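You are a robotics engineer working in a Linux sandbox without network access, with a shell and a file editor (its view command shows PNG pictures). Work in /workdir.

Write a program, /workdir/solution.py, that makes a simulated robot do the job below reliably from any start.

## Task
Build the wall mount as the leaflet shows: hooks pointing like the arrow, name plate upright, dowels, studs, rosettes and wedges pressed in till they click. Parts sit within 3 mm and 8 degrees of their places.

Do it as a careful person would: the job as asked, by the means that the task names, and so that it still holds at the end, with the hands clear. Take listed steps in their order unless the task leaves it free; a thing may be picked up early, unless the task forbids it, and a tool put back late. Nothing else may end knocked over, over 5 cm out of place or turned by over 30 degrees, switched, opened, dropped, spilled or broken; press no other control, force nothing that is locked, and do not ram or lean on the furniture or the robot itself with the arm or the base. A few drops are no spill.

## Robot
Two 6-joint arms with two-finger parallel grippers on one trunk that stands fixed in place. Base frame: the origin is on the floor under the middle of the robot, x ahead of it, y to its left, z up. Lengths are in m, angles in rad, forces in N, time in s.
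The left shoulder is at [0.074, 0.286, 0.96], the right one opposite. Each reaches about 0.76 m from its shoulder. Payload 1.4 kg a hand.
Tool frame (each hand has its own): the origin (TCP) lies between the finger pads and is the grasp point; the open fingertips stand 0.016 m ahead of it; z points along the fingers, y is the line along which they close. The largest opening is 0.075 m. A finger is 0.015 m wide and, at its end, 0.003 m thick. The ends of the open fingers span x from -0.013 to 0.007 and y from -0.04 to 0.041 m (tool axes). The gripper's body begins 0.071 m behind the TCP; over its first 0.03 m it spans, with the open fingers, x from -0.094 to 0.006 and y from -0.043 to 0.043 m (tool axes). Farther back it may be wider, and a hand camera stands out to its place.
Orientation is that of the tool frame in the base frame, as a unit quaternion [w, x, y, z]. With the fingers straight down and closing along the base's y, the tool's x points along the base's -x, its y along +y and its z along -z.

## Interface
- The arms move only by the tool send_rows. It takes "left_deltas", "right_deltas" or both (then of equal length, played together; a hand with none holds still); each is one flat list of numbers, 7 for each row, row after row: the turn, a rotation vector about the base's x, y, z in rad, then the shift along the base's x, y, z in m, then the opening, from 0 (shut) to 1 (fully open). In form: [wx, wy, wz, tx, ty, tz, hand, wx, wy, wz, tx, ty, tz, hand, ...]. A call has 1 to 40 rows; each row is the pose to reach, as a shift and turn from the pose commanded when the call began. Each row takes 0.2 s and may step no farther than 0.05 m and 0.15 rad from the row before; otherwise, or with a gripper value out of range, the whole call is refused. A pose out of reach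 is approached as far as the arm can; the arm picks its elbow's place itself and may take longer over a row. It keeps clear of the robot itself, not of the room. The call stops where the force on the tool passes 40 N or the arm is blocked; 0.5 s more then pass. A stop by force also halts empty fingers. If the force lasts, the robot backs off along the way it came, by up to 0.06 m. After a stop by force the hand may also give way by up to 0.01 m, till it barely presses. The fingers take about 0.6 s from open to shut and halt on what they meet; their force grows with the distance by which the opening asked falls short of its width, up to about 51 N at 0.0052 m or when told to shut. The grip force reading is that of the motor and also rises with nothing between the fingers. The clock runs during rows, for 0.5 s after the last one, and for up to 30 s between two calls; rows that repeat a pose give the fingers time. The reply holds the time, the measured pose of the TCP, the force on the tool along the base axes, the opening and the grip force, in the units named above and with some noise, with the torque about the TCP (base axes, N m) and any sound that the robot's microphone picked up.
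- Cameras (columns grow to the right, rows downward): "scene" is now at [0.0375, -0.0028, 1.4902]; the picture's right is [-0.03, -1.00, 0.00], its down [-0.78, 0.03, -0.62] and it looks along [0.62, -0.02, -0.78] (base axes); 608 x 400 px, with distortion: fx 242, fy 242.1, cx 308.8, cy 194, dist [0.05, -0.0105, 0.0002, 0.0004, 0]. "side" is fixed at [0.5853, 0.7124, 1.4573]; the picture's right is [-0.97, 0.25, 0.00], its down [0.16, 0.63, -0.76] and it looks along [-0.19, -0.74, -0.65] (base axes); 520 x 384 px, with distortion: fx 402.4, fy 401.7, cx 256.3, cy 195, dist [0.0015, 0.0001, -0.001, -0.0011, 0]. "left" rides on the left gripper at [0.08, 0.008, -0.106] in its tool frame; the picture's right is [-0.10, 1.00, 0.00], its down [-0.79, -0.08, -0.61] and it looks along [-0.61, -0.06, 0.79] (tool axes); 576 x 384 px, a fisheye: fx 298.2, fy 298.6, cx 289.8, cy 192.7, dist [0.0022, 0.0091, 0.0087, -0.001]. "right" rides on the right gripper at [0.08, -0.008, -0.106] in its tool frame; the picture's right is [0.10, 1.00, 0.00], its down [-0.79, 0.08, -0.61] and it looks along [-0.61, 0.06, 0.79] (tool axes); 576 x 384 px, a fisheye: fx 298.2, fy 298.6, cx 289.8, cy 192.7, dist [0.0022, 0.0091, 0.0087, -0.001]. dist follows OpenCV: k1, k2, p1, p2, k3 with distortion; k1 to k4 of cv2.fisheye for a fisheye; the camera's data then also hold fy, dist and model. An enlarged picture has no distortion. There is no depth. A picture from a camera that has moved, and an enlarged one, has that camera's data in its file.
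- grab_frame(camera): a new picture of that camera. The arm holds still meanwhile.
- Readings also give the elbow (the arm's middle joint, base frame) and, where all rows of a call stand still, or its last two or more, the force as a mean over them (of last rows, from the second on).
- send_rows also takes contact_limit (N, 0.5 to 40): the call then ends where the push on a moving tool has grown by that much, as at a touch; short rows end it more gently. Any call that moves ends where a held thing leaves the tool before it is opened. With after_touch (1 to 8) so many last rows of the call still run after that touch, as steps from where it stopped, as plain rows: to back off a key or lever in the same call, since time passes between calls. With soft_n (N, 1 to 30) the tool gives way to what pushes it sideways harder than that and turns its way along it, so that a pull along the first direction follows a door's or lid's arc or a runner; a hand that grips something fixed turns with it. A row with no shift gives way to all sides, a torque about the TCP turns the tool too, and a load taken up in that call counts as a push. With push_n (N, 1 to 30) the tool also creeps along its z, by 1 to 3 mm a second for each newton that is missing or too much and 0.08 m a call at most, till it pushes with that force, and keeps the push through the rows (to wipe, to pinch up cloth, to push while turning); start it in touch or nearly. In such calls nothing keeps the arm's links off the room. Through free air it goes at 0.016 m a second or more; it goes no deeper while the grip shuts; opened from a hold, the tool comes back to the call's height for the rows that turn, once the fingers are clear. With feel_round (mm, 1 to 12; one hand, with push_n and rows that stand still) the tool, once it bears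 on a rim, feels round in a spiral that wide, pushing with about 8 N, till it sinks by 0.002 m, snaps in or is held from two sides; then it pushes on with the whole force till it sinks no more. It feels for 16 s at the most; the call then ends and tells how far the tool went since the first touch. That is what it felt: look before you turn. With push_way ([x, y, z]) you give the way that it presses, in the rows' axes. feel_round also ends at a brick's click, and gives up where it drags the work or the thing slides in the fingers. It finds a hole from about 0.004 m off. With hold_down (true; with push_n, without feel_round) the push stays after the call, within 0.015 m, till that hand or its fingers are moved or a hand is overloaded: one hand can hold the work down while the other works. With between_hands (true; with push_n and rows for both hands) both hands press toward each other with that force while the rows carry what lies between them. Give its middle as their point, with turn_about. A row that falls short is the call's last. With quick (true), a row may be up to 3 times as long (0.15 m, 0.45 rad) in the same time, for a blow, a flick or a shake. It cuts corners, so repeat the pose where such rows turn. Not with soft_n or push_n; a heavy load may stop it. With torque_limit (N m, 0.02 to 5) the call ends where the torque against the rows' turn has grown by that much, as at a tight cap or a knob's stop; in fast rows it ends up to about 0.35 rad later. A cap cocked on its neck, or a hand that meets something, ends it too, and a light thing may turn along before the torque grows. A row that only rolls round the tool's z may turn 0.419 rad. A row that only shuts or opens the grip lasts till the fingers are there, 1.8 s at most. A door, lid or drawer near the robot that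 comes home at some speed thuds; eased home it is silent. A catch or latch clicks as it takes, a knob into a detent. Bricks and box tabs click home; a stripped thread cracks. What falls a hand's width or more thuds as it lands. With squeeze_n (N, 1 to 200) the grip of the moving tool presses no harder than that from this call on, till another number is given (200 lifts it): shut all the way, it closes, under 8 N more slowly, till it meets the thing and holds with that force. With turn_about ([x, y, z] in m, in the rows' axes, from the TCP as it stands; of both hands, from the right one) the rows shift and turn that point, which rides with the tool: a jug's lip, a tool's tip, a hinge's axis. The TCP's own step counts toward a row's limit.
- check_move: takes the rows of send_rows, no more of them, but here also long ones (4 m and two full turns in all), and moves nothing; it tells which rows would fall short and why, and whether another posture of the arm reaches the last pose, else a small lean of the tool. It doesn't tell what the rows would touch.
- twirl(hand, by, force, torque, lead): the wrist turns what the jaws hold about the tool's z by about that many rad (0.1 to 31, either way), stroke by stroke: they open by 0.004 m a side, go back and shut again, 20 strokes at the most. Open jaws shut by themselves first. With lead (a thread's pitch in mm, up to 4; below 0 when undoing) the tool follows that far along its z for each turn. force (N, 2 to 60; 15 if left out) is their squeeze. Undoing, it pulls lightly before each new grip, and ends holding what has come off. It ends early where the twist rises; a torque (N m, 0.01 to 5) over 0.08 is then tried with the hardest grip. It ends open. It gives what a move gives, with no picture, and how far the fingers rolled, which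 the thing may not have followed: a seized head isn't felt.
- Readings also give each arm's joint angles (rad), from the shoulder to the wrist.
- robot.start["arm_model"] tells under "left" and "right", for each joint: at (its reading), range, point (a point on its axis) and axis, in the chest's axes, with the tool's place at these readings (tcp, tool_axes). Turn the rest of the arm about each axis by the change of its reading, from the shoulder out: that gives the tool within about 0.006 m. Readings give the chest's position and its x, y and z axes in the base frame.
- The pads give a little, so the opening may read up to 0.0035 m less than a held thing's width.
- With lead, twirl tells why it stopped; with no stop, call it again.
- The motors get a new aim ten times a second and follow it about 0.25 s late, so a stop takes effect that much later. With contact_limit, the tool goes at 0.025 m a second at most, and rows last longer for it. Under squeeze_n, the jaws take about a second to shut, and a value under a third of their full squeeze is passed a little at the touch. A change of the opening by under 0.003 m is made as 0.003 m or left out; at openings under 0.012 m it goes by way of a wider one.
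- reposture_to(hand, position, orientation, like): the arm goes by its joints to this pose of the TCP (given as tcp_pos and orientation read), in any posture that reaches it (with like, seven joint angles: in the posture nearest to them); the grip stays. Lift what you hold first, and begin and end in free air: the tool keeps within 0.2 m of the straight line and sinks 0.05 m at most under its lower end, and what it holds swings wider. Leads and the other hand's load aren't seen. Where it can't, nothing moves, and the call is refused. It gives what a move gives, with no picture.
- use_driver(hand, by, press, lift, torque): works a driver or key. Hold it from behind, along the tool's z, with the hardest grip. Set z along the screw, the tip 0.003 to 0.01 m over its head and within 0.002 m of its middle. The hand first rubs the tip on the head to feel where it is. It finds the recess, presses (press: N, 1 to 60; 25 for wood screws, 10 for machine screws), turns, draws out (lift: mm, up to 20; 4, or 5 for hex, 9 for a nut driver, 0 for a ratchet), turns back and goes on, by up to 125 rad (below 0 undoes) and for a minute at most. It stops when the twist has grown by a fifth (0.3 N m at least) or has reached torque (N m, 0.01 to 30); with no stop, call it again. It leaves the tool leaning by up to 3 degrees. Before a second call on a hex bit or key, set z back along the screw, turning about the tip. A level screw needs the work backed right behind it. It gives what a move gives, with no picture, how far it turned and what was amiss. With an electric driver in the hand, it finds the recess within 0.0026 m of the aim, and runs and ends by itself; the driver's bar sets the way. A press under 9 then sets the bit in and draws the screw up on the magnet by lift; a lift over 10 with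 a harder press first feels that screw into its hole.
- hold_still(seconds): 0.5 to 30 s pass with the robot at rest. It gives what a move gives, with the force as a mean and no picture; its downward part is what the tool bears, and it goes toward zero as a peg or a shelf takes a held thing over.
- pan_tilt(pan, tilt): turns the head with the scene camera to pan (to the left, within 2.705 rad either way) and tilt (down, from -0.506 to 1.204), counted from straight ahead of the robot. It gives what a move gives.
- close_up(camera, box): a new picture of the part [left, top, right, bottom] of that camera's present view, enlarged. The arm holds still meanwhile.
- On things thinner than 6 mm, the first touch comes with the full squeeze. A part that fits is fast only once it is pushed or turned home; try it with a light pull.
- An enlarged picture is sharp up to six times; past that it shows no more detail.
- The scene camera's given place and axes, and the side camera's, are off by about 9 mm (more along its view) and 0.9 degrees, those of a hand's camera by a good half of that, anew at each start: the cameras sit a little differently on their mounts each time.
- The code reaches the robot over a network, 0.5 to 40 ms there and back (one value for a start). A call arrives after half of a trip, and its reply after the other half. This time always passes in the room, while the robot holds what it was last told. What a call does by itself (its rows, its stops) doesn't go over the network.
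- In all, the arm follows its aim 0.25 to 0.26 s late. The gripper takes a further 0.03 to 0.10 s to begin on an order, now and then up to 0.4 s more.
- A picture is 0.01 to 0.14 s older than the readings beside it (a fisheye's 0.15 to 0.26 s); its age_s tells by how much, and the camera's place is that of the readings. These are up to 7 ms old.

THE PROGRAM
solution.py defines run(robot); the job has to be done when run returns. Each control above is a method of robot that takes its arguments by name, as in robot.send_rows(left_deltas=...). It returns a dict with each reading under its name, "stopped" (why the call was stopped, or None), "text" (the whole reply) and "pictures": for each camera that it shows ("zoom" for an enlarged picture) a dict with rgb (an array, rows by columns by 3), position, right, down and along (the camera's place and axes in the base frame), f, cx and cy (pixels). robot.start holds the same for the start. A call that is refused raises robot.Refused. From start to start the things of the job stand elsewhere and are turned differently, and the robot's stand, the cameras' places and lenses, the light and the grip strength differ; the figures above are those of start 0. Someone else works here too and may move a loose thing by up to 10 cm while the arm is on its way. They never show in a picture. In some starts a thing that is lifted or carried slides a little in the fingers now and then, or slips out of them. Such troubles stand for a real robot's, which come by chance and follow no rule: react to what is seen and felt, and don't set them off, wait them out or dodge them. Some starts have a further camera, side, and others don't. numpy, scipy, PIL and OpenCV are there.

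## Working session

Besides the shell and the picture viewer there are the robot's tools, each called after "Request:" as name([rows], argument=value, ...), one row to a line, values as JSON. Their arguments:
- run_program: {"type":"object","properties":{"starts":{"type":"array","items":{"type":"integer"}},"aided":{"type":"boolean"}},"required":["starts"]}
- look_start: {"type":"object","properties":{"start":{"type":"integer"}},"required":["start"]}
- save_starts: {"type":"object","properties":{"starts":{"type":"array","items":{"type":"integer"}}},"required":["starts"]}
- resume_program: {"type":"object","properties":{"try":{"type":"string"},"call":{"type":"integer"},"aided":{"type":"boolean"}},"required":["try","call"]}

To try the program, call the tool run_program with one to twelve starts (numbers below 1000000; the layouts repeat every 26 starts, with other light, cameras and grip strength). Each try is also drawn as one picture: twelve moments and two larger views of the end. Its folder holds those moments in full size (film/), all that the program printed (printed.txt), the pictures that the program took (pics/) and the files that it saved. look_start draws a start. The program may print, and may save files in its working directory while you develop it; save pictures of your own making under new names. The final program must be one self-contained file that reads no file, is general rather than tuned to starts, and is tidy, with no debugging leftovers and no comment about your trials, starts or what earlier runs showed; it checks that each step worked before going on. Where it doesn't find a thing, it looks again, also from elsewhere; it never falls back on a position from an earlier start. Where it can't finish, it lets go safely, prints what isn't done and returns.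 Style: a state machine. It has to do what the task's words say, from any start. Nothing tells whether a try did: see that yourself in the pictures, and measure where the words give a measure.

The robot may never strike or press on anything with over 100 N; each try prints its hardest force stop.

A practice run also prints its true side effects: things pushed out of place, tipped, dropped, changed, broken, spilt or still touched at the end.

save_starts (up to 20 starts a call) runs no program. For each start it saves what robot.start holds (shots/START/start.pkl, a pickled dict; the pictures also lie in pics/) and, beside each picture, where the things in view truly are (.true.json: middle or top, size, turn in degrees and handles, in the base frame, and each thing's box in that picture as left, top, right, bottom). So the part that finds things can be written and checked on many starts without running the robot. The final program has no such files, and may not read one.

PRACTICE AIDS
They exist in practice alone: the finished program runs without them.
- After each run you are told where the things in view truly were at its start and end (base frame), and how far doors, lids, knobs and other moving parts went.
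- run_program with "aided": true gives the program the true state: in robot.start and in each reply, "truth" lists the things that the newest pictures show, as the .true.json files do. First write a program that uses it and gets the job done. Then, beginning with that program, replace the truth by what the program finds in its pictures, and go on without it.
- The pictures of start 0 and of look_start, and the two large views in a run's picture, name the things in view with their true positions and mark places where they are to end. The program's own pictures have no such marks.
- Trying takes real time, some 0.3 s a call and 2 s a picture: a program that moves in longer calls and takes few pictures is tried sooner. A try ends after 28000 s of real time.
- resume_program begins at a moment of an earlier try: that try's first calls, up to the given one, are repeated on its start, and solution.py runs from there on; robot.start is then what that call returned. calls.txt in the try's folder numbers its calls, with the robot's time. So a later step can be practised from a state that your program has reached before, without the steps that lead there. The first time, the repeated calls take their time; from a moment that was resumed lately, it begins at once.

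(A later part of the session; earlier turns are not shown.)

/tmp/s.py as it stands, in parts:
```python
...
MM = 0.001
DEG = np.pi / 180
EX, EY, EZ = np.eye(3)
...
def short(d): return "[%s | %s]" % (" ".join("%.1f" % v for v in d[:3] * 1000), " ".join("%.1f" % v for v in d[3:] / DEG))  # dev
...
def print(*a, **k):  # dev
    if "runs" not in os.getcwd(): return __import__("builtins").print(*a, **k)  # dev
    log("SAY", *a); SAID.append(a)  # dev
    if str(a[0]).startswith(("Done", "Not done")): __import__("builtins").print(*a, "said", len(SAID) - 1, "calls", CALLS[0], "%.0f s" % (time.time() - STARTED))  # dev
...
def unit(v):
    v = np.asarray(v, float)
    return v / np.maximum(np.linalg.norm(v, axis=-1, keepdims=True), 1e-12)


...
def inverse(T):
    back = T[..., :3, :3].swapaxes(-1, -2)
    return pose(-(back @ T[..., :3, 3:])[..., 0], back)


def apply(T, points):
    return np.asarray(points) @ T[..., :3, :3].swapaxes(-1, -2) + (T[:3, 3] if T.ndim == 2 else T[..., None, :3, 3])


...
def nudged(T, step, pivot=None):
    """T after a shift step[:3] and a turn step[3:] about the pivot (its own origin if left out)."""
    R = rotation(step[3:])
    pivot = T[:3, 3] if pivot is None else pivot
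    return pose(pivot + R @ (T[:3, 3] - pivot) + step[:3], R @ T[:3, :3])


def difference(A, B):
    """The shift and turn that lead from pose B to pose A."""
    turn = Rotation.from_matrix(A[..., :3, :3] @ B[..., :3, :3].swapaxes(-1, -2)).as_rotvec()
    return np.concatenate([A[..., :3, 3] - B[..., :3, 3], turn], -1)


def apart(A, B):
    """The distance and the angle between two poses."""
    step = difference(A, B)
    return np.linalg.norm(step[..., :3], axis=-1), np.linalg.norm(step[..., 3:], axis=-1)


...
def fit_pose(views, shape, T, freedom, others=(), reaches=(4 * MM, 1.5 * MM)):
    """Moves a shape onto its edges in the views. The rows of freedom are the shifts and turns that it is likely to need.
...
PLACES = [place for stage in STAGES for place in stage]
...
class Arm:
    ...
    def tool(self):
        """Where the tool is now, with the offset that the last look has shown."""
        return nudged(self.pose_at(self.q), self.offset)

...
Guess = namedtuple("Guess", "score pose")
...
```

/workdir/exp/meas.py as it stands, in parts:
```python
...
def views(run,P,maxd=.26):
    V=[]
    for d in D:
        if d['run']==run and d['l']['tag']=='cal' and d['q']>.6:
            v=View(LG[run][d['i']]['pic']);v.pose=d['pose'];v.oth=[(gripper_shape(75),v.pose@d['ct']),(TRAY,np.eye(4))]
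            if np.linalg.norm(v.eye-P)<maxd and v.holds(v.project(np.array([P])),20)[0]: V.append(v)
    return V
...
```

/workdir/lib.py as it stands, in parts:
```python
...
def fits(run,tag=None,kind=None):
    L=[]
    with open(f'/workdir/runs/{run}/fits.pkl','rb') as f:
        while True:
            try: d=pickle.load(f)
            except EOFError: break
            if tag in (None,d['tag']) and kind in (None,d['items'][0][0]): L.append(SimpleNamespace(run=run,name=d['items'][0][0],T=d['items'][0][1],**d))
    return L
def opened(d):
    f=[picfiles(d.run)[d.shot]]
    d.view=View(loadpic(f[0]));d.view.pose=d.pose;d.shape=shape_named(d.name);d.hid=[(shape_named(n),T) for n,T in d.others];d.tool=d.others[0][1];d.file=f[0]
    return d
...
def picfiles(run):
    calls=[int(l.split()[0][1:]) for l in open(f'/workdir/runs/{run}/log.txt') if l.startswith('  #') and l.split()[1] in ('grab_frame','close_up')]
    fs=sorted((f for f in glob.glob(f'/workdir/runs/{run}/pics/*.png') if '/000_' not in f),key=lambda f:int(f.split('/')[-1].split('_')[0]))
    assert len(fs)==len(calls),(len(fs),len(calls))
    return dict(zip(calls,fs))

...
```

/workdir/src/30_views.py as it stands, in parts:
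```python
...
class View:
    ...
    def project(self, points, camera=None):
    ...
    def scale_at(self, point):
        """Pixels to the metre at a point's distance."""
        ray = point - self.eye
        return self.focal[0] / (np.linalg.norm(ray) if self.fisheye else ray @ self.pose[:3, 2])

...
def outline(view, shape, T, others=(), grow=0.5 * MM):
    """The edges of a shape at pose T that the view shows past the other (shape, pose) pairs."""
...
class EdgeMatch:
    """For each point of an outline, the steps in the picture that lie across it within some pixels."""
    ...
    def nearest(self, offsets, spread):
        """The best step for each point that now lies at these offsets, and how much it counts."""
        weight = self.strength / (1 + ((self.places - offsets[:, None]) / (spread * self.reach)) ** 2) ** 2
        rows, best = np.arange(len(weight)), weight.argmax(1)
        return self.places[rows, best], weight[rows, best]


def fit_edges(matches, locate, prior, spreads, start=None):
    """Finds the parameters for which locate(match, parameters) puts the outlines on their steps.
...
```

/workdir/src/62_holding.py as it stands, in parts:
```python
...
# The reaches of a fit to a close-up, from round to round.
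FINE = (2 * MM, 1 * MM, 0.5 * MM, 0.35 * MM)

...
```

View /workdir/v/a.png

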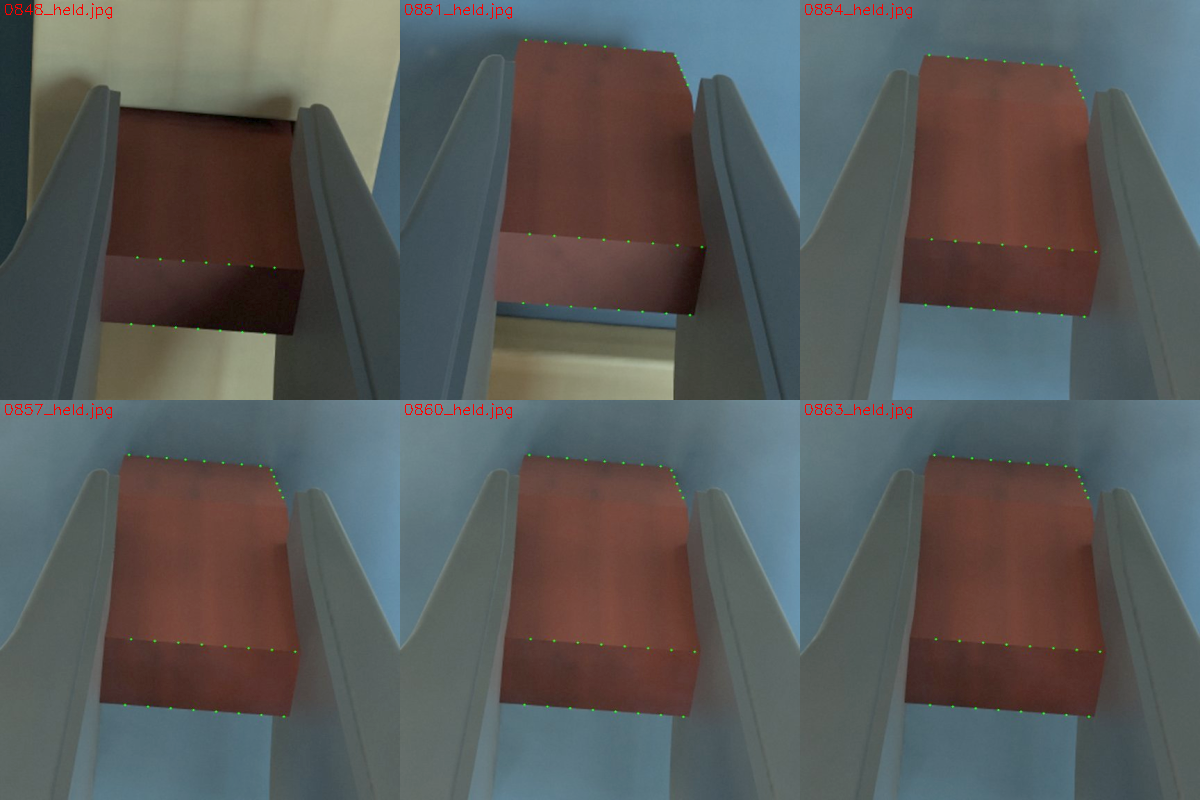

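```bash
cd /workdir; for r in runs/01[3467]_*; do awk -v r=${r#runs/} '/^==/{s=$2" "$3} /^  #/{c=$1} /slid\?/{sl=$0; next} /^held \[/{ t=$0; gsub(/[\[\]|]/," ",t); n=split(t,a," "); d=sqrt(a[2]^2+a[3]^2+a[4]^2); r2=sqrt(a[5]^2+a[6]^2+a[7]^2); if(d>1.6||r2>3.5) print r,c,s,substr($0,6,52), (sl?"SLID":""); sl=""}' $r/log.txt; done | cut -c1-130
```

```text
014_start37 #379 ALIGN rosette [2.1 -0.6 -1.5 | 1.8 4.8 0.1] 0.485 at [   1.2 -138. SLID
014_start37 #466 GRASP hook [0.1 0.0 -1.7 | -0.1 2.4 -0.1] 0.808 at [-122.4  200 SLID
014_start37 #506 ALIGN hook [0.2 0.2 -3.7 | -0.3 4.2 0.1] 0.801 at [ 40.4 -76.9  SLID
014_start37 #549 GRASP hook [1.9 0.1 -0.5 | -0.3 1.7 -0.2] 0.75 at [-27.2 330.1  SLID
014_start37 #652 GRASP wedge [-0.4 -1.5 -1.2 | 2.5 0.3 -1.1] 0.824 at [ -76.  -37 SLID
014_start37 #658 ALIGN wedge [1.1 0.0 -1.9 | 0.4 8.1 0.4] 0.582 at [-57.2  74.7   SLID
014_start37 #661 ALIGN wedge [-1.1 -0.0 1.9 | 0.6 -8.2 0.4] 0.718 at [-57.3  74.2 SLID
014_start37 #715 ENTER wedge [0.2 -0.0 -1.4 | 0.3 5.4 -0.0] 0.54 at [-55.6  74.2  SLID
014_start37 #718 PUSH wedge [3.9 0.1 -2.4 | -0.4 7.1 0.1] 0.773 at [-55.9  74.8  SLID
014_start41 #494 ALIGN hook [0.4 -0.0 -3.2 | 0.0 6.8 0.1] 0.707 at [ 39.8 -77.3  SLID
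014_start41 #607 GRASP wedge [3.2 0.1 -2.6 | -0.2 8.8 0.1] 0.83 at [ -78.4 -378.  SLID
014_start41 #610 ALIGN wedge [-2.4 -0.1 1.8 | 0.4 -8.4 -0.0] 0.709 at [-57.8  75. SLID
014_start41 #674 GRASP wedge [5.4 0.0 -5.1 | 0.1 18.5 0.0] 0.774 at [  59.  -378. SLID
014_start41 #680 ALIGN wedge [-3.4 0.0 3.8 | -0.1 -17.6 -0.0] 0.738 at [-42.3 -10 SLID
014_start41 #717 ALIGN wedge [5.9 0.0 -6.8 | -0.1 17.6 0.0] 0.654 at [ 13.  -75.6 SLID
014_start41 #720 ALIGN wedge [-5.2 -0.0 6.0 | 0.3 -17.0 0.2] 0.758 at [  73.4 -38 SLID
014_start41 #760 ALIGN wedge [6.0 0.0 -6.8 | -0.0 18.1 0.0] 0.649 at [ 13.  -75.8 SLID
014_start41 #763 ALIGN wedge [-5.3 -0.0 6.0 | 0.1 -17.8 0.1] 0.754 at [  73.2 -37 SLID
014_start41 #775 PUSH wedge [2.1 0.1 -2.5 | -0.1 11.5 0.1] 0.741 at [ -77.8 -378 SLID
014_start41 #808 ALIGN wedge [-11.8 0.0 1.2 | -0.1 -16.3 0.0] 0.105 at [ 38.5 -76 SLID
014_start45 #143 ENTER dowel [1.6 -0.2 -0.6 | 0.3 1.9 0.0] 0.619 at [-80.  -75.4  SLID
014_start45 #471 PUSH rosette [-3.5 0.1 -2.7 | 0.9 -22.2 -0.1] 0.418 at [  0.5 138 SLID
014_start45 #533 GRASP hook [2.3 -0.1 -2.9 | 0.1 5.2 -0.1] 0.702 at [-129.9  419 SLID
014_start45 #681 ALIGN hook [-0.0 -0.0 -2.4 | 0.1 2.5 0.1] 0.774 at [-41.8 -77.1 SLID
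014_start45 #793 ALIGN wedge [-13.5 0.1 1.0 | -0.3 -17.2 0.1] 0.064 at [ 39.2 -75 SLID
014_start45 #835 ALIGN wedge [-14.3 -0.1 -0.5 | 0.4 -16.6 -0.2] 0.067 at [ 39.  - SLID
014_start7 #394 PUSH rosette [-3.4 -0.3 -2.5 | -0.5 -21.5 0.0] 0.39 at [  -0.6 -1 SLID
014_start7 #476 ALIGN rosette [1.7 -0.0 1.4 | 0.5 8.7 -0.2] 0.372 at [ -0.6 134.6  SLID
014_start7 #479 ALIGN rosette [-1.5 0.0 -1.8 | -0.5 -8.8 0.2] 0.39 at [ -0.1 133.4 SLID
014_start7 #554 PUSH rosette [-3.1 0.2 -2.9 | 0.6 -20.7 -0.0] 0.4 at [  1.1 138.4 SLID
014_start7 #629 ALIGN wedge [4.5 -0.0 -6.2 | -0.1 0.2 -0.5] 0.627 at [ 22.8 -73. SLID
016_start26 #602 ALIGN hook [0.9 0.0 2.5 | -0.1 -0.4 -0.0] 0.8 0.978 at [ 43.1 - SLID
016_start26 #608 ALIGN hook [-0.4 0.0 -3.0 | -0.1 5.5 -0.0] 0.709 0.979 at [ 42. SLID
016_start26 #620 ALIGN hook [-0.7 -0.1 4.6 | -0.6 -3.2 -0.3] 0.861 0.98 at [ 47. SLID
016_start26 #626 ALIGN hook [1.5 0.1 -1.7 | 0.2 5.0 0.5] 0.731 0.979 at [ 40.6 - SLID
016_start26 #663 GRASP hook [0.9 -0.4 -1.4 | 0.5 2.9 -0.2] 0.707 0.986 at [-187. SLID
016_start26 #717 ALIGN hook [1.5 -0.0 4.7 | 0.1 0.3 0.1] 0.886 0.979 at [-38.4   SLID
016_start26 #720 ALIGN hook [-1.4 -0.0 0.8 | 0.1 -2.6 -0.1] 0.689 0.981 at [-36. SLID
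016_start26 #840 ENTER wedge [0.6 -0.1 -1.9 | 0.0 4.9 0.1] 0.625 0.576 at [-54.7  SLID
016_start26 #896 GRASP wedge [-0.7 1.6 -0.3 | -2.5 -0.4 1.0] 0.635 0.973 at [ -74 SLID
016_start27 #170 ENTER dowel [3.0 0.1 -1.6 | -0.2 2.8 -0.0] 0.583 0.963 at [-80.8 SLID
016_start27 #360 GRASP rosette [0.1 -0.1 -2.2 | 0.2 0.6 0.0] 0.72 0.984 at [-191.6  SLID
016_start27 #505 GRASP hook [1.4 -0.0 -2.8 | -0.2 4.4 0.0] 0.624 0.978 at [107.9 SLID
016_start27 #731 GRASP wedge [3.8 -1.7 -4.8 | 3.3 15.9 -0.6] 0.786 0.976 at [  59 SLID
016_start27 #734 ALIGN wedge [-3.6 0.3 4.0 | -0.9 -15.4 -0.4] 0.811 0.671 at [ 26 SLID
016_start27 #830 ENTER wedge [-2.2 -0.0 -0.6 | 0.1 -3.9 0.0] 0.793 0.983 at [ -73 SLID
016_start28 #208 GRASP dowel [-1.6 -0.7 -0.2 | 1.0 0.4 0.2] 0.829 0.982 at [-111. SLID
016_start28 #539 ALIGN hook [0.3 -0.1 -1.4 | 0.8 4.6 0.5] 0.755 0.984 at [ 42.8  SLID
016_start28 #732 ALIGN hook [-1.0 0.3 1.7 | 1.4 -0.9 0.8] 0.563 0.989 at [-41.8  SLID
016_start28 #820 ALIGN wedge [-0.6 0.1 1.3 | -0.4 -3.7 -0.0] 0.745 0.811 at [-51. SLID
016_start28 #848 GRASP wedge [-3.5 -0.1 -2.1 | 0.3 -5.4 -0.1] 0.764 0.943 at [  - SLID
016_start28 #851 ALIGN wedge [4.7 -0.4 -3.3 | 0.1 3.2 0.1] 0.855 0.971 at [-143.2 SLID
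016_start28 #905 GRASP wedge [0.4 -0.3 3.2 | 0.4 2.5 -0.4] 0.893 0.984 at [-105.8 SLID
016_start34 #322 GRASP stud [0.2 1.4 -0.2 | -3.6 0.1 0.3] 0.682 0.986 at [-186.2 SLID
016_start34 #699 ALIGN hook [-1.3 -0.1 1.6 | -1.3 -0.1 -1.2] 0.606 0.989 at [-41 SLID
016_start71 #693 GRASP hook [0.1 0.3 3.2 | -0.5 1.6 -0.4] 0.715 0.986 at [-139.8 SLID
```

```bash
cd /workdir; cat > exp/heldbench.py <<'E'
from lib import *
import re,builtins
log=lambda *a:None
import lib; lib.log=log
def seqs(run):
    info={};c=0;s=None
    for l in open(f'runs/{run}/log.txt'):
        if l.startswith('  #'): c=int(l.split()[0][1:])
        if l.startswith('=='): s=l.split()[1]
        if l.startswith('held ['):
            v=[float(x) for x in re.sub(r'[\[\]|]',' ',l).split()[1:9]]
            info[c]=(s,np.r_[np.array(v[:3])*MM,np.array(v[3:6])*DEG],v[6],v[7])
    out=[]
    for d in fits(run,'held'):
        d.state,d.step,d.support,d.shown=info[d.call]
        if d.state=='GRASP': out.append([])
        if out: out[-1].append(d)
    return out
kinds=sys.argv[1].split(',');skip=len(sys.argv)>2
tot=[];t0=time.process_time();n=0
for run in sorted(r.split('/')[-1] for r in glob.glob('runs/016_*')):
    for S in seqs(run):
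        if S[0].name not in kinds: continue
        held=None;line=''
        for d in S:
            opened(d);d.view.faint=0.07 if d.shape.size<=0.1 else .15
            if held is None: held=first=nudged(inverse(d.tool)@d.T,-d.step)
            if d.state=='GRASP' and skip: continue
            s,T=fit_in_fingers(d.view,d.shape,d.tool@held,d.tool,d.hid,0.3*(1-d.shown),d.state in('ENTER','PUSH'));n+=1
            new=inverse(d.tool)@T;st=difference(new,held)
            if s>.35: held=new
            big=np.linalg.norm(st[:3])>1.2*MM or np.linalg.norm(st[3:])>2.5*DEG
            line+=' %s%.2f'%(d.state[0],s)+('(%.1f,%.1f,%.0f°)'%(st[0]/MM,st[2]/MM,st[4]/DEG) if big else '')
        last=S[-1];st=difference(held,first)
        old=difference(inverse(last.tool)@last.T,first)
        low=lambda T:apply(T,last.shape.corners)[:,2].min()/MM
        print(run[-2:],S[0].call,S[0].name,line,'| net %.1f,%.1f,%.1f° old %.1f,%.1f,%.1f°'%(st[0]/MM,st[2]/MM,st[4]/DEG,old[0]/MM,old[2]/MM,old[4]/DEG),'| z %.1f old %.1f'%(low(last.tool@held),low(last.T)) if last.state=='PUSH' else '')
print((time.process_time()-t0)/n)
E
python3 - <<'E'
import sys; sys.path.insert(0,'/workdir'); from ed import *
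fn('62_holding.py','fit_in_fingers','''
def fit_in_fingers(view, shape, T, tool, others, margin, pressing):
    """The edges' support and the pose of a held part that was last at T. If it seems to have slid down, to have been
    pushed up or to have turned between the pads, that has to fit better by the margin and by a toll."""
    x, y, z = tool[:3, :3].T
    across, none = unit(np.cross(y, apply(T, shape.middle) - view.eye)), np.zeros(3)
    moves = np.array([(*across * 1.2 * MM, *none), (*np.cross(y, across) * 0.6 * MM, *none), (*y * 0.7 * MM, *none),
                      (*none, *y * 1.5 * DEG), (*none, *x * 2 * DEG), (*none, *z * 1 * DEG)])

    def fit(start, reaches=FINE):
        U, weights = fit_pose([view], shape, start, moves, others, reaches)
        return Guess(weights.sum() / (len(weights) + 3), U)

    near = fit(T)
    far, turn = apart(near.pose, T)
    if near.score > 0.62 and far < 1.2 * MM and turn < 3 * DEG:
        return near
    down, pad = unit(y * y[2] - EZ), apply(tool, EZ * 0.01)
    slides = [(0, 0.0), *((by, 0.03) for by in (2, 4, 6, 8, 11)), *((by, 0.06 if pressing else 0.15) for by in (-2, -4, -6))]
    turns = [(0, 0.0), *((by * way, 0.06 if pressing else 0.1) for by in (4, 9, 15) for way in (1, -1))]
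    rough = []
    for (slide, toll), (angle, further) in itertools.product(slides, turns):
        if slide == 0 or angle == 0 or near.score < 0.45 and slide > 0:
            score, U = fit(nudged(T, np.r_[down * slide * MM, y * angle * DEG], pad), FINE[:2])
            rough.append((score - toll - further, toll + further, U))
    tolls, finer = zip(*[(toll, fit(U, FINE[1:])) for _, toll, U in sorted(rough, key=lambda entry: -entry[0])[:4]])
    best = int(np.argmax([guess.score - toll for guess, toll in zip(finer, tolls)]))
    log("  slid?", short(difference(near.pose, T)), near.score, short(difference(finer[best].pose, T)), finer[best].score)  # dev
    return finer[best] if finer[best].score > near.score + tolls[best] + margin else near
''')
E
./py exp/heldbench.py hook 1 | cut -c1-230
```

```text
26 596 hook  A0.64 A0.77(2.5,5.2,0°) A0.71 A0.73(3.0,7.4,0°) A0.50 A0.66 A0.73 A0.72 A0.58 A0.69 A0.57 A0.71 A0.71 E0.70 P0.69 | net 5.7,11.9,1.2° old 2.3,0.9,7.3° | z 8.7 old 21.0
26 663 hook  A0.70(1.1,-1.7,3°) A0.76 A0.70 A0.79 A0.76 E0.75 P0.76 | net 2.1,-2.9,4.0° old 2.1,-2.7,3.6° | z 20.5 old 20.4
26 708 hook  A0.65 A0.66 A0.67 A0.68 A0.68 A0.68 A0.64 E0.66 P0.70 | net 0.4,-0.6,0.9° old 1.1,4.1,-0.3° | z 24.3 old 19.8
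26 757 hook  A0.61 A0.52 P0.51 | net -0.2,0.4,0.9° old -0.1,-1.0,-0.9° | z -0.6 old 1.0
26 783 hook  A0.76 A0.75 A0.74 A0.74 A0.75 E0.82 P0.83 | net -0.1,-0.3,-0.2° old -0.1,-0.3,-0.2° | z 18.5 old 18.5
27 456 hook  A0.65(-0.6,-1.5,-0°) A0.72 A0.68 A0.67 A0.69 A0.69 A0.71 E0.68 P0.66 | net -0.6,-1.7,-0.2° old -0.6,-1.7,-0.2° | z 19.9 old 19.9
27 505 hook  A0.59 A0.62 A0.64 A0.71 A0.70 | net 1.3,-2.5,3.9° old 1.3,-2.6,4.1° 
27 550 hook  A0.74(0.8,-1.1,-0°) A0.71 A0.73 P0.78 | net 0.7,-0.7,-1.3° old 0.7,-0.7,-1.5° | z 0.1 old 0.0
27 584 hook  A0.64 A0.63 A0.68 A0.66 E0.62 P0.64 | net -1.6,-0.5,-1.5° old -1.7,-0.5,-1.5° | z 19.2 old 19.2
27 624 hook  A0.70(0.4,-1.6,-0°) A0.70 A0.69 P0.76 | net 0.4,-1.5,-0.7° old 0.4,-1.5,-0.8° | z 0.8 old 0.8
27 657 hook  A0.71 A0.74 A0.77 A0.77 E0.88 P0.89 | net 0.6,0.0,0.6° old 0.6,0.0,0.7° | z 18.6 old 18.6
28 536 hook  A0.75(-1.3,0.7,-0°) A0.61 A0.63 A0.65 A0.65 | net -1.4,0.9,-0.4° old 0.4,-2.0,4.6° 
28 585 hook  A0.69 A0.75 A0.75 A0.76 E0.75 P0.73 | net 0.1,-1.1,0.3° old 0.1,-1.1,0.3° | z 19.2 old 19.2
28 625 hook  A0.74 A0.75 P0.70 | net 0.1,-0.9,0.1° old 0.1,-0.9,0.1° | z 0.4 old 0.4
28 654 hook  A0.84 A0.82 A0.84 A0.83 A0.82 E0.87 P0.85 | net 0.7,0.8,0.6° old 0.7,0.8,0.6° | z 21.1 old 21.1
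28 695 hook  A0.59 A0.62 P0.67 | net -0.6,0.3,-0.3° old -0.7,0.4,-0.3° | z 0.5 old 0.5
28 726 hook  A0.52 A0.50 A0.50 E0.64 P0.61 | net 0.6,-1.5,-0.3° old -0.7,0.0,0.5° | z 17.9 old 18.6
34 571 hook  A0.73(0.9,-1.9,3°) A0.76 A0.70 A0.79 A0.76 A0.73 A0.72 E0.80 P0.81 | net 1.9,-3.3,4.7° old 1.9,-3.1,4.4° | z 21.0 old 20.9
34 620 hook  A0.65 A0.70(0.9,-0.8,1°) A0.69 E0.64 P0.67 | net 1.2,-1.1,1.9° old 1.5,-1.3,2.3° | z 19.0 old 19.1
34 659 hook  A0.67 A0.69 E0.82 P0.87 | net 0.9,-0.5,0.9° old 1.1,-0.6,1.3° | z 20.5 old 20.5
34 693 hook  A0.58(-2.0,0.9,-1°) A0.61 A0.64 E0.58 P0.59 | net -2.0,1.0,-1.2° old -2.1,1.1,-1.3° | z 19.7 old 19.7
71 656 hook  A0.68 A0.66 A0.65 E0.65 P0.62 | net 0.5,-0.7,1.0° old 0.8,-0.9,1.4° | z 19.3 old 19.2
71 693 hook  A0.63(-0.9,1.6,0°) A0.69 A0.71 E0.73 P0.75 | net -0.7,1.5,0.4° old -0.2,2.1,1.0° | z 18.3 old 18.2
71 733 hook  A0.68 A0.67 E0.66 P0.72 | net 0.4,0.1,1.3° old 0.6,0.0,1.5° | z 19.2 old 19.1
71 783 hook  A0.67 A0.65 A0.65 A0.72 A0.67 A0.68 | net -0.0,-0.9,3.5° old 0.0,-0.9,3.6° 
0.08456010682993198
```

```bash
cd /workdir; cat > exp/pics.py <<'E'
import glob,cv2,numpy as np,sys
# pics.py size run:call ...
S=int(sys.argv[1]);ims=[]
for a in sys.argv[2:]:
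    run,c=a.split(':');f=glob.glob(f'/workdir/runs/{run}/dbg/{int(c):04d}_*.jpg')[0]
    im=cv2.imread(f);h,w=im.shape[:2];k=S/max(h,w);im=cv2.resize(im,None,fx=k,fy=k,interpolation=cv2.INTER_AREA)
    im=(255*(im/255.)**.8).astype('u1')
    M=np.zeros((S,S,3),'u1');M[:im.shape[0],:im.shape[1]]=im
    cv2.putText(M,a,(3,14),0,.5,(0,0,255),1);ims.append(M)
n=min(len(ims),1300//S);ims+=[ims[0]*0]*(-len(ims)%n)
cv2.imwrite('/workdir/v/a.png',np.vstack([np.hstack(ims[k:k+n]) for k in range(0,len(ims),n)]))
E
python3 exp/pics.py 430 016_start26:599 016_start26:602 016_start26:620 016_start26:626 016_start26:714 016_start26:717
```

```text
(no output)
```

View /workdir/v/a.png

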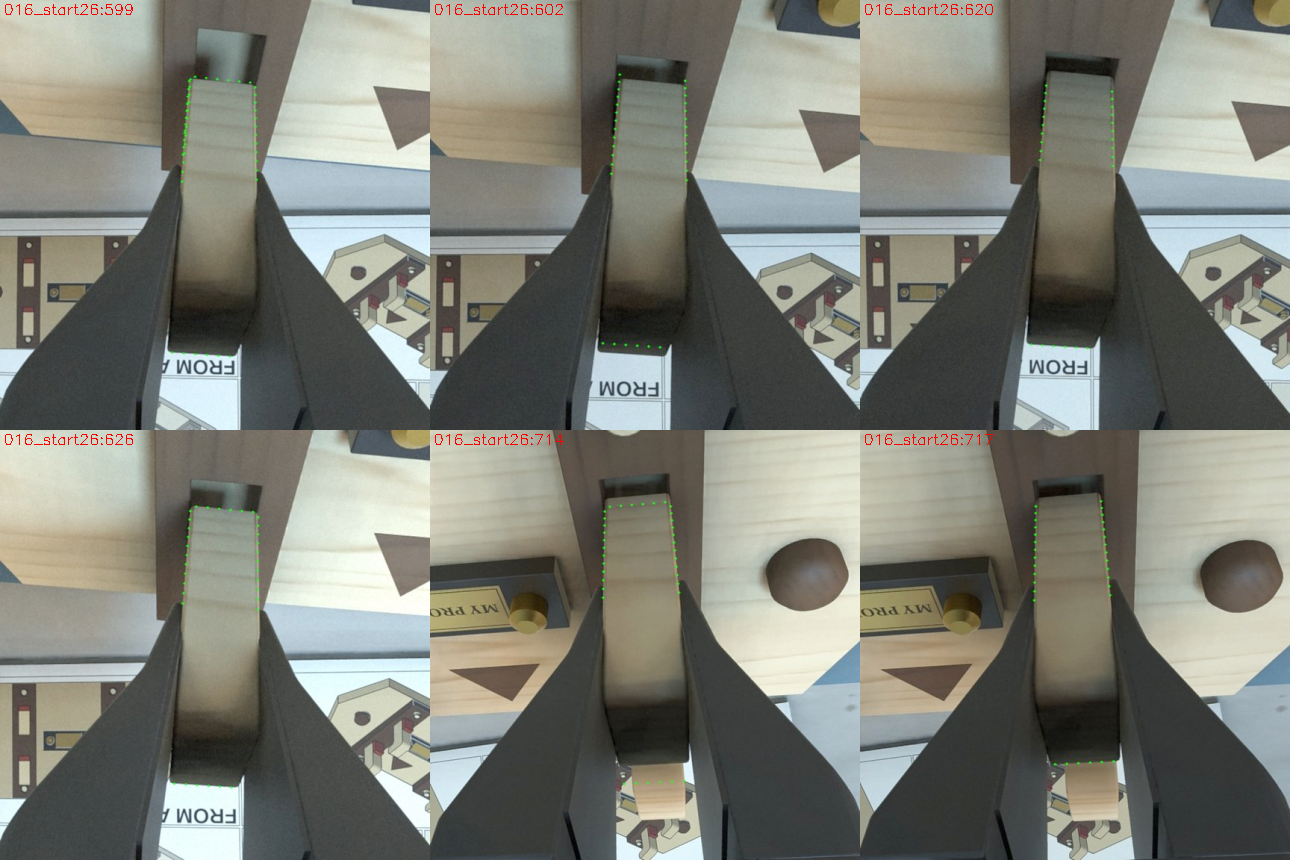

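```bash
cd /workdir; sed -n 60,191p src/20_shapes.py
```

```text
    def corners(self):
        return np.vstack([solid.corners for solid in self.solids])

    def middle(self):
        return (self.corners.min(0) + self.corners.max(0)) / 2

    def size(self):
        return np.linalg.norm(np.ptp(self.corners, axis=0))

    def skin(self):
        points = np.vstack([solid.skin(self.spacing + MM) for solid in self.solids])
        for mouth in self.mouths:
            points = points[~((points > mouth.min(0)) & (points < mouth.max(0)))[:, :2].all(1)]
        return np.vstack([points, self.edges[:, :3]]) if self.mouths else points

    def add_edge(self, a, b, first, second, smooth=False, bright=0):
        count = max(1, round(np.linalg.norm(b - a) / self.spacing + 0.01))
        points = a + (np.arange(count)[:, None] + 0.5) / count * (b - a)
        rest = np.r_[unit(b - a), first, second, smooth, bright]
        self.edges = np.vstack([self.edges, np.c_[points, np.tile(rest, (count, 1))]])

    def add_circle(self, centre, radius, first, second, smooth=False, bright=0):
        """A circular edge; the faces' normals are given as (radial, axial)."""
        count = max(12, round(2 * np.pi * radius / self.spacing))
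        angle = np.arange(count) * 2 * np.pi / count
        radial = np.c_[np.cos(angle), np.sin(angle), np.zeros(count)]
        ways = [np.cross(EZ, radial), radial * first[0] + EZ * first[1], radial * second[0] + EZ * second[1]]
        self.edges = np.vstack([self.edges, np.column_stack(
            [centre + radial * radius, *ways, np.full(count, smooth), np.full(count, bright)])])

    def add_hole(self, x, y, z, diameter):
        self.add_circle(np.array([x, y, z]), diameter / 2, (0, 1), (-1, 0), bright=1)
        self.mouths.append(drum(x, y, diameter / 2, [z]))

    def add_slot(self, corners, z):
        self.add_rim(corners, z, bright=0)
        self.mouths.append(np.c_[corners, np.full(len(corners), z)])

    def add_rim(self, corners, z, bright=1):
        """The border of a recess or a mark in a top face; corners run anticlockwise."""
        corners = np.c_[corners, np.full(len(corners), z)]
        for a, b in zip(corners, np.roll(corners, -1, 0)):
            self.add_edge(a, b, EZ, np.cross(EZ, unit(b - a)), bright=bright)

    def add_prism(self, corners, low, high, T=np.eye(4), pieces=None, top_only=False, bright=0):
        """An anticlockwise polygon raised from low to high; pieces lists its convex parts' corners."""
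        corners = np.asarray(corners, float)
        top, foot = (apply(T, np.c_[corners, np.full(len(corners), z)]) for z in (high, low))
        up = T[:3, 2]
        sides = np.cross(unit(np.roll(top, -1, 0) - top), up)
        for i, side in enumerate(sides):
            j = (i + 1) % len(corners)
            self.add_edge(top[i], top[j], up, side, bright=bright)
            if not top_only:
                self.add_edge(foot[i], foot[j], -up, side)
                self.add_edge(foot[j], top[j], side, sides[j], smooth=side @ sides[j] > 0.8)
        for piece in [range(len(corners))] if pieces is None else pieces:
            self.solids.append(Solid(np.vstack([top[list(piece)], foot[list(piece)]])))

    def add_frame(self, outer, inner, height):
        """Four walls between two rectangles."""
        self.add_prism(outer, 0, height, pieces=[], top_only=True, bright=1)
        self.add_rim(inner, height)
        for i in range(4):
            wall = (outer[i - 1], outer[i], inner[i], inner[i - 1])
            self.solids.append(Solid([(x, y, z) for x, y in wall for z in (0, height)]))

    def add_turned(self, profile, rounded=False):
        """A convex turned piece about z, by (radius, z) from the foot up. If rounded, only its ends have creases."""
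        profile = np.asarray(profile, float)
        steps = np.diff(profile, axis=0)
        normals = np.vstack([(0, -1), unit(np.c_[steps[:, 1], -steps[:, 0]]), (0, 1)])
        for (radius, z), below, above in zip(profile, normals, normals[1:]):
            if radius > 0:
                self.add_circle(EZ * z, radius, above, below, smooth=rounded and profile[0, 1] < z < profile[-1, 1])
        for start, step, normal in zip(profile, steps, normals[1:]):
            count = max(1, round(np.linalg.norm(step) / self.spacing))
            places = start + (np.arange(count)[:, None] + 0.5) / count * step
            self.rings = np.vstack([self.rings, np.c_[places, np.tile(normal, (count, 1))]])
        self.solids.append(Solid(np.vstack([drum(0, 0, radius, [z]) for radius, z in profile])))

    def hides(self, eye, points, grow):
        hidden = np.zeros(len(points), bool)
        for solid in self.solids:
            hidden |= solid.hides(eye, points, grow)
        return hidden

    def seen_from(self, eye):
        """The edges and contours that face the eye: places, outward directions, contour flags, brightness hints."""
        points, along, first, second = (self.edges[:, k:k + 3] for k in (0, 3, 6, 9))
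        rays = unit(eye - points)
        a, b = (first * rays).sum(1), (second * rays).sum(1)
        contour = a * b < 0
        shown = contour | ((self.edges[:, 12] == 0) & (a > 0) & (b > 0))
        shown &= np.abs((along * rays).sum(1)) < 0.95
        out = unit(np.cross(along, rays))
        away = np.where((contour & (self.edges[:, 13] == 0))[:, None], first + second, second - first * 1e-3)
        away = np.where(self.edges[:, 13:] != 0, second - (second * rays).sum(1, keepdims=True) * rays, away)
        out *= np.where((out * away).sum(1) < 0, -1, 1)[:, None]
        if self.rounding:
            inward = (first + second) / (1 + (first * second).sum(1, keepdims=True))
            points = points + self.rounding * (np.where(contour[:, None], out, unit(inward)) - inward)
        found = [np.c_[points, out, contour, self.edges[:, 13]][shown]]
        radius, z, radial, axial = self.rings.T
        cosine = (radial * radius + axial * (z - eye[2])) / (radial * np.hypot(eye[0], eye[1]) + 1e-12)
        has = np.abs(cosine) < 1
        for side in (-1, 1):
            angle = np.arctan2(eye[1], eye[0]) + side * np.arccos(cosine[has])
            way = np.c_[np.cos(angle), np.sin(angle), np.zeros(len(angle))]
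            found.append(np.c_[way * radius[has, None] + EZ * z[has, None],
                               way * radial[has, None] + EZ * axial[has, None],
                               np.ones(len(angle)), np.zeros(len(angle))])
        found = np.vstack(found)
        return found[~self.hides(eye, found[:, :3], -0.15 * MM - self.rounding / 2)]


def rectangle(x, y, length, width):
    return np.array([(-1, -1), (1, -1), (1, 1), (-1, 1)]) * (length / 2, width / 2) + (x, y)


def box_corners(x, y, z):
    return np.array(list(itertools.product(x, y, z)), float)


def drum(x, y, radius, heights):
    angles = np.arange(16) * np.pi / 8
    return np.array([(x + radius * np.cos(a), y + radius * np.sin(a), z) for a in angles for z in heights])
```

```bash
cd /workdir; python3 - <<'E'
import sys; sys.path.insert(0,'/workdir'); from ed import *
fn('30_views.py','fit_pose','''
def fit_pose(views, shape, T, freedom, others=(), reaches=(4 * MM, 1.5 * MM), swell=1e-6):
    """Moves a shape onto its edges in the views. The rows of freedom are the shifts and turns that it is likely to need;
    swell is how much larger or smaller it may seem all round. Returns the pose and the edges' support."""
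    x, weights = np.zeros(len(freedom) + 1), np.zeros(1)
    pivot = apply(T, shape.middle)

    def locate(match, step):
        points = apply(nudged(T, step[1:] @ freedom, pivot) @ back, match.line.points)
        return match.view.project(points + match.line.out * match.line.contour[:, None] * step[0] * swell)

    for reach in reaches:
        now = nudged(T, x[1:] @ freedom, pivot)
        pixels = [max(2.0, reach * view.scale_at(pivot)) for view in views]
        lines = [outline(view, shape, now, others) for view in views]
        matches = [EdgeMatch(view, line, p) for view, line, p in zip(views, lines, pixels) if len(line.points) >= 8]
        if not matches:
            return T, np.zeros(1)
        back = inverse(now)
        x, _, weights = fit_edges(matches, locate, np.ones(len(x)), np.geomspace(0.8, 0.35, 5), x)
    return nudged(T, x[1:] @ freedom, pivot), weights
''')
fn('62_holding.py','fit_in_fingers','''
def fit_in_fingers(view, shape, T, tool, others, margin, pressing):
    """The edges' support and the pose of a held part that was last at T. If it seems to have slid down, to have been
    pushed up or to have turned between the pads, that has to fit better by the margin and by a toll."""
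    x, y, z = tool[:3, :3].T
    across, none = unit(np.cross(y, apply(T, shape.middle) - view.eye)), np.zeros(3)
    moves = np.array([(*across * 1.2 * MM, *none), (*np.cross(y, across) * DEPTH * MM, *none), (*y * 0.7 * MM, *none),
                      (*none, *y * TURN * DEG), (*none, *x * 2 * DEG), (*none, *z * 1 * DEG)])

    def telling(line):
        """How much each point tells of a move between the pads."""
        return 1 - 0.85 * (line.out @ y) ** 2

    def fit(start, reaches):
        U, _ = fit_pose([view], shape, start, moves, others, reaches, SWELL * MM + shape.rounding * 0.3)
        line = outline(view, shape, U, others)
        if len(line.points) < 8:
            return Guess(0.0, start)
        match = EdgeMatch(view, line, max(2.0, 0.8 * MM * view.scale_at(U[:3, 3])))
        weights = match.nearest(np.zeros(len(line.points)), 0.4)[1]
        return Guess(0.3 + telling(line) @ (weights - 0.3) / max(telling(line).sum(), total), U)

    total = telling(outline(view, shape, T, others)).sum()
    near = fit(T, FINE)
    far, turn = apart(near.pose, T)
    if near.score > 0.7 and far < 1.2 * MM and turn < 3 * DEG:
        return near
    down, pad = unit(y * y[2] - EZ), apply(tool, EZ * 0.01)
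    slides = [(0, 0.0), *((by, 0.03) for by in (2, 4, 6, 8, 11)), *((by, 0.06 if pressing else 0.15) for by in (-2, -4, -6))]
    turns = [(0, 0.0), *((by * way, 0.06 if pressing else 0.1) for by in (4, 9, 15) for way in (1, -1))]
    rough = []
    for (slide, toll), (angle, further) in itertools.product(slides, turns):
        if slide == 0 or angle == 0 or near.score < 0.45 and slide > 0:
            score, U = fit(nudged(T, np.r_[down * slide * MM, y * angle * DEG], pad), FINE[:2])
            rough.append((score - toll - further, toll + further, U))
    tolls, finer = zip(*[(toll, fit(U, FINE[2:])) for _, toll, U in sorted(rough, key=lambda entry: -entry[0])[:4]])
    best = int(np.argmax([guess.score - toll for guess, toll in zip(finer, tolls)]))
    log("  slid?", short(difference(near.pose, T)), near.score, short(difference(finer[best].pose, T)), finer[best].score)  # dev
    return finer[best] if finer[best].score > near.score + tolls[best] + margin else near
''')
sub('62_holding.py','FINE = (2','DEPTH, TURN, SWELL = (float(v) for v in os.environ.get("P", "0.5 1.2 0.08").split())  # dev\nFINE = (2')
sub('exp/heldbench.py',"        last=S[-1];","""            if d.state=='ENTER':
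                P=min((p for p in PLACES if p.kind.name==d.name),key=lambda p:apart(p.pose,T)[0]);e=(T-P.pose)[:2,3]/MM;eo=(d.T-P.pose)[:2,3]/MM
                if T[2,3]<P.last_rim-2*MM: line+='<%.1f,%.1f/%.1f,%.1f>'%(*e,*eo);E.append((d.name,*e,*eo))
        last=S[-1];""")
sub('exp/heldbench.py',"tot=[];","E=[];Z=[];")
sub('exp/heldbench.py',"print((time.process_time()-t0)/n)","""        if last.state=='PUSH' and last.name in('hook','batten','plate') or low(last.T)<6 and last.state=='PUSH': Z.append((last.name,*[v-(19 if low(last.T)>12 else 0) for v in (low(last.tool@held),low(last.T))]))
print('cpu',(time.process_time()-t0)/n)
for k in kinds:
    e=np.array([x[1:] for x in E if x[0]==k]).reshape(-1,4);z=np.array([x[1:] for x in Z if x[0]==k]).reshape(-1,2)
    print('SUM',k,len(e),'xy',np.sqrt((e**2).mean(0)).round(2) if len(e) else '',len(z),'z',(z.mean(0).round(2),z.std(0).round(2)) if len(z) else '')""")
E
./py exp/heldbench.py hook,wedge 1 | cut -c1-200
```

```text
26 596 hook  A0.72 A0.71 A0.58 A0.55 A0.64(3.5,6.0,0°) A0.70(4.5,9.5,0°) A0.68 A0.74(1.5,3.5,0°) A0.58(-6.6,7.4,-8°) A0.55 A0.60 A0.65 A0.67 E0.52<11.1,-0.8/-1.1,-0.8> P0.55 | net 1.2,26.7,-7.6° old 2
26 663 hook  A0.81 A0.84(0.8,-1.5,2°) A0.81 A0.83 A0.82 E0.66<0.3,1.1/-1.8,1.2> P0.65 | net 0.8,-1.0,2.8° old 2.1,-2.7,3.6° | z 19.7 old 20.4
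26 708 hook  A0.83(-0.0,4.9,-1°) A0.81 A0.90 A0.76 A0.66 A0.89 A0.80 E0.89<0.2,0.4/-0.4,0.4> P0.91 | net 0.4,4.7,-0.6° old 1.1,4.1,-0.3° | z 19.5 old 19.8
26 757 hook  A0.63 A0.64 P0.60 | net 0.1,-0.2,0.7° old -0.1,-1.0,-0.9° | z -0.0 old 1.0
26 783 hook  A0.83 A0.72 A0.75(-3.2,0.4,-4°) A0.76 A0.78 E0.80<4.0,-1.0/-0.6,-0.8> P0.83 | net -4.6,1.0,-5.0° old -0.1,-0.3,-0.2° | z 16.6 old 18.5
26 828 wedge  A0.86 A0.66 A0.71 E0.47<0.9,-0.4/-1.2,-0.3> | net -0.5,-0.9,0.7° old 0.8,-2.7,4.9° 
26 861 wedge  A0.90 A0.70 A0.77 | net -0.4,-0.6,0.2° old -0.3,-0.7,0.0° 
26 896 wedge  A0.83(-0.5,-0.3,-0°) A0.83 A0.88 A0.87 A0.85 E0.86<-91.0,-302.2/-91.1,-302.2> P0.87 | net -0.2,-0.6,0.3° old -0.1,-0.6,0.3° | z 0.6 old 0.6
26 968 wedge  A0.82 | net -0.2,-0.2,0.1° old -0.1,-0.4,-0.0° 
26 1000 wedge  A0.89 | net 0.2,-0.4,0.6° old 0.5,-0.9,0.2° 
27 456 hook  A0.75(-0.9,-0.9,0°) A0.82 A0.83 A0.83 A0.85 A0.84 A0.83 E0.77<-1.8,0.7/-1.8,0.9> P0.73 | net -0.2,-2.2,-0.1° old -0.6,-1.7,-0.2° | z 20.4 old 19.9
27 505 hook  A0.55 A0.59 A0.74(-2.2,1.5,-4°) A0.71 A0.64 | net -2.3,2.2,-4.7° old 1.3,-2.6,4.1° 
27 550 hook  A0.74(1.4,-2.5,2°) A0.73 A0.81 P0.82 | net 0.6,-0.6,-1.1° old 0.7,-0.7,-1.5° | z 0.1 old 0.0
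27 584 hook  A0.75 A0.64 A0.71 A0.65 E0.81<-0.5,0.3/-0.6,0.3> P0.81 | net -1.7,-0.2,-1.2° old -1.7,-0.5,-1.5° | z 18.9 old 19.2
27 624 hook  A0.78(1.1,-2.9,3°) A0.72(-0.6,1.0,-2°) A0.75 P0.78 | net -0.2,-0.7,-1.0° old 0.4,-1.5,-0.8° | z 0.8 old 0.8
27 657 hook  A0.73 A0.62(1.4,11.4,1°) A0.85 A0.76(-0.2,3.9,-0°) E0.71<-1.8,-1.3/-1.8,-1.2> P0.82 | net 0.7,15.7,0.5° old 0.6,0.0,0.7° | z 2.9 old 18.6
27 702 wedge  A0.86 A0.82 | net -0.0,-0.2,0.3° old 0.1,-0.4,0.0° 
27 731 wedge  A0.96(-0.0,-0.5,1°) | net -0.0,-0.5,0.6° old 0.2,-0.8,0.5° 
27 776 wedge  A0.98 | net 0.1,-0.0,0.4° old 0.1,-0.1,0.4° 
27 821 wedge  A0.78 A0.80 E0.89(-0.4,-1.6,-2°)<-21.4,-302.7/-19.9,-302.8> P0.92 | net -1.1,-1.8,-3.6° old -2.0,-1.4,-4.4° | z 2.1 old 1.7
27 855 wedge  A0.89(-0.4,-0.7,1°) A0.46 | net -0.3,-0.9,0.9° old 0.1,-1.5,2.2° 
28 536 hook  A0.65 A0.93(1.4,-1.6,5°) A0.92 A0.90 A0.89 | net 0.2,-1.7,4.4° old 0.4,-2.0,4.6° 
28 585 hook  A0.84 A0.90 A0.88 A0.89 E0.91<-2.5,0.2/-2.6,0.3> P0.89 | net 0.2,-1.1,0.3° old 0.1,-1.1,0.3° | z 19.3 old 19.2
28 625 hook  A0.69 A0.68 P0.68 | net -0.2,-0.4,0.4° old 0.1,-0.9,0.1° | z 0.1 old 0.4
28 654 hook  A0.96 A0.91 A0.94 A0.90 A0.86 E0.83<1.3,-0.8/0.8,-0.7> P0.86 | net 0.3,1.2,0.6° old 0.7,0.8,0.6° | z 20.6 old 21.1
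28 695 hook  A0.83 A0.82 P0.84 | net -0.3,-0.2,-0.3° old -0.7,0.4,-0.3° | z 0.7 old 0.5
28 726 hook  A0.66(0.9,-2.9,3°) A0.66 A0.67 E0.72<-1.1,-1.1/-1.8,2.0> P0.68 | net 1.0,-2.4,2.0° old -0.7,0.0,0.5° | z 18.0 old 18.6
28 763 wedge  A0.90 A0.88 A0.82 A0.83 E0.90<-0.4,0.2/-0.1,0.2> | net -0.5,-0.1,0.8° old -0.6,0.1,0.8° 
28 799 wedge  A0.92 A0.51 A0.54 A0.68 A0.95 A0.85 A0.81 A0.55 | net -0.4,-0.5,0.4° old -0.3,-0.6,0.3° 
28 848 wedge  A0.73(1.4,-5.6,1°) A0.96(-0.3,0.3,-3°) A0.94 A0.94 P0.95 A0.87 A0.95 A0.97 A0.97 P0.97 | net 1.2,-5.4,-2.2° old 1.3,-5.6,-2.3° | z 4.3 old 4.5
28 905 wedge  A0.73(1.1,1.7,1°) A0.81 | net 1.0,1.8,1.3° old 0.4,3.3,2.3° 
28 949 wedge  A0.93 | net 0.1,-0.1,0.5° old 0.1,-0.1,0.5° 
34 571 hook  A0.75 A0.62 A0.57 A0.78 A0.69 A0.65 A0.63 E0.90(-1.8,3.1,-8°)<5.3,1.4/-0.6,1.5> P0.88 | net -1.4,1.9,-5.5° old 1.9,-3.1,4.4° | z 16.6 old 20.9
34 620 hook  A0.79 A0.82 A0.92 E0.82<0.8,-1.5/-0.3,-1.5> P0.90 | net 0.6,-0.4,1.3° old 1.5,-1.3,2.3° | z 18.9 old 19.1
34 659 hook  A0.79 A0.72 E0.75<0.1,1.3/-0.9,1.4> P0.75 | net 0.0,0.3,0.8° old 1.1,-0.6,1.3° | z 20.0 old 20.5
34 693 hook  A0.70(-1.8,0.6,-1°) A0.72 A0.75 E0.72<-1.2,-0.4/-1.2,-0.5> P0.67 | net -2.0,1.0,-1.3° old -2.1,1.1,-1.3° | z 19.7 old 19.7
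34 728 wedge  A0.92 A0.85 E0.95<0.1,-0.7/0.1,-0.7> | net -0.4,0.2,0.5° old -0.4,0.3,0.6° 
34 760 wedge  A0.94 A0.97 A0.96 A0.96 A0.98 A0.95 A0.98 E0.98<0.2,-0.2/-0.1,-0.2> | net -0.2,-0.1,-0.1° old -0.1,-0.3,-0.4° 
34 807 wedge  A0.77 A0.77 P0.74 | net 0.8,-0.5,1.5° old 1.0,-0.9,1.3° | z 0.8 old 1.2
34 840 wedge  A0.75 | net -0.4,-0.2,-0.0° old -0.4,-0.1,0.2° 
34 888 wedge  A0.88 A0.88 A0.88 P0.90 | net 0.4,-0.7,0.6° old 0.6,-1.1,0.4° | z 0.5 old 0.7
34 920 wedge  A0.95 | net -0.2,0.2,0.1° old -0.3,0.4,0.4° 
71 656 hook  A0.79 A0.83 A0.80(3.1,-2.5,5°) E0.79<-4.5,-1.6/-1.5,-1.3> P0.80 | net 2.7,-2.5,4.7° old 0.8,-0.9,1.4° | z 18.5 old 19.2
71 693 hook  A0.85(-0.7,1.7,0°) A0.88 A0.90 E0.92<-0.1,0.3/-0.1,-0.6> P0.94 | net -0.6,1.7,0.4° old -0.2,2.1,1.0° | z 18.2 old 18.2
71 733 hook  A0.83 A0.82 E0.79<-0.1,0.3/-0.5,0.3> P0.87 | net 0.2,0.2,1.1° old 0.6,0.0,1.5° | z 19.1 old 19.1
71 783 hook  A0.79 A0.64 A0.86 A0.81 A0.63 A0.68 | net -1.0,0.7,1.8° old 0.0,-0.9,3.6° 
71 825 wedge  A0.91 A0.86 A0.80 | net -0.3,0.4,-0.3° old -0.4,0.6,-0.1° 
71 859 wedge  A0.92 A0.68 A0.71 E0.47<-0.4,-0.4/-0.4,-0.4> | net -0.3,-0.1,0.2° old -0.3,-0.1,0.3° 
71 892 wedge  A0.91 | net -0.0,-0.4,0.7° old 0.1,-0.5,0.7° 
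cpu 0.12214184444052864
SUM hook 17 xy [3.48 0.97 1.28 1.04] 22 z (array([-1.75,  0.58]), array([5.88, 0.8 ]))
SUM wedge 7 xy [ 35.35 161.65  35.26 161.68] 5 z (array([1.68, 1.72]), array([1.45, 1.42]))
```

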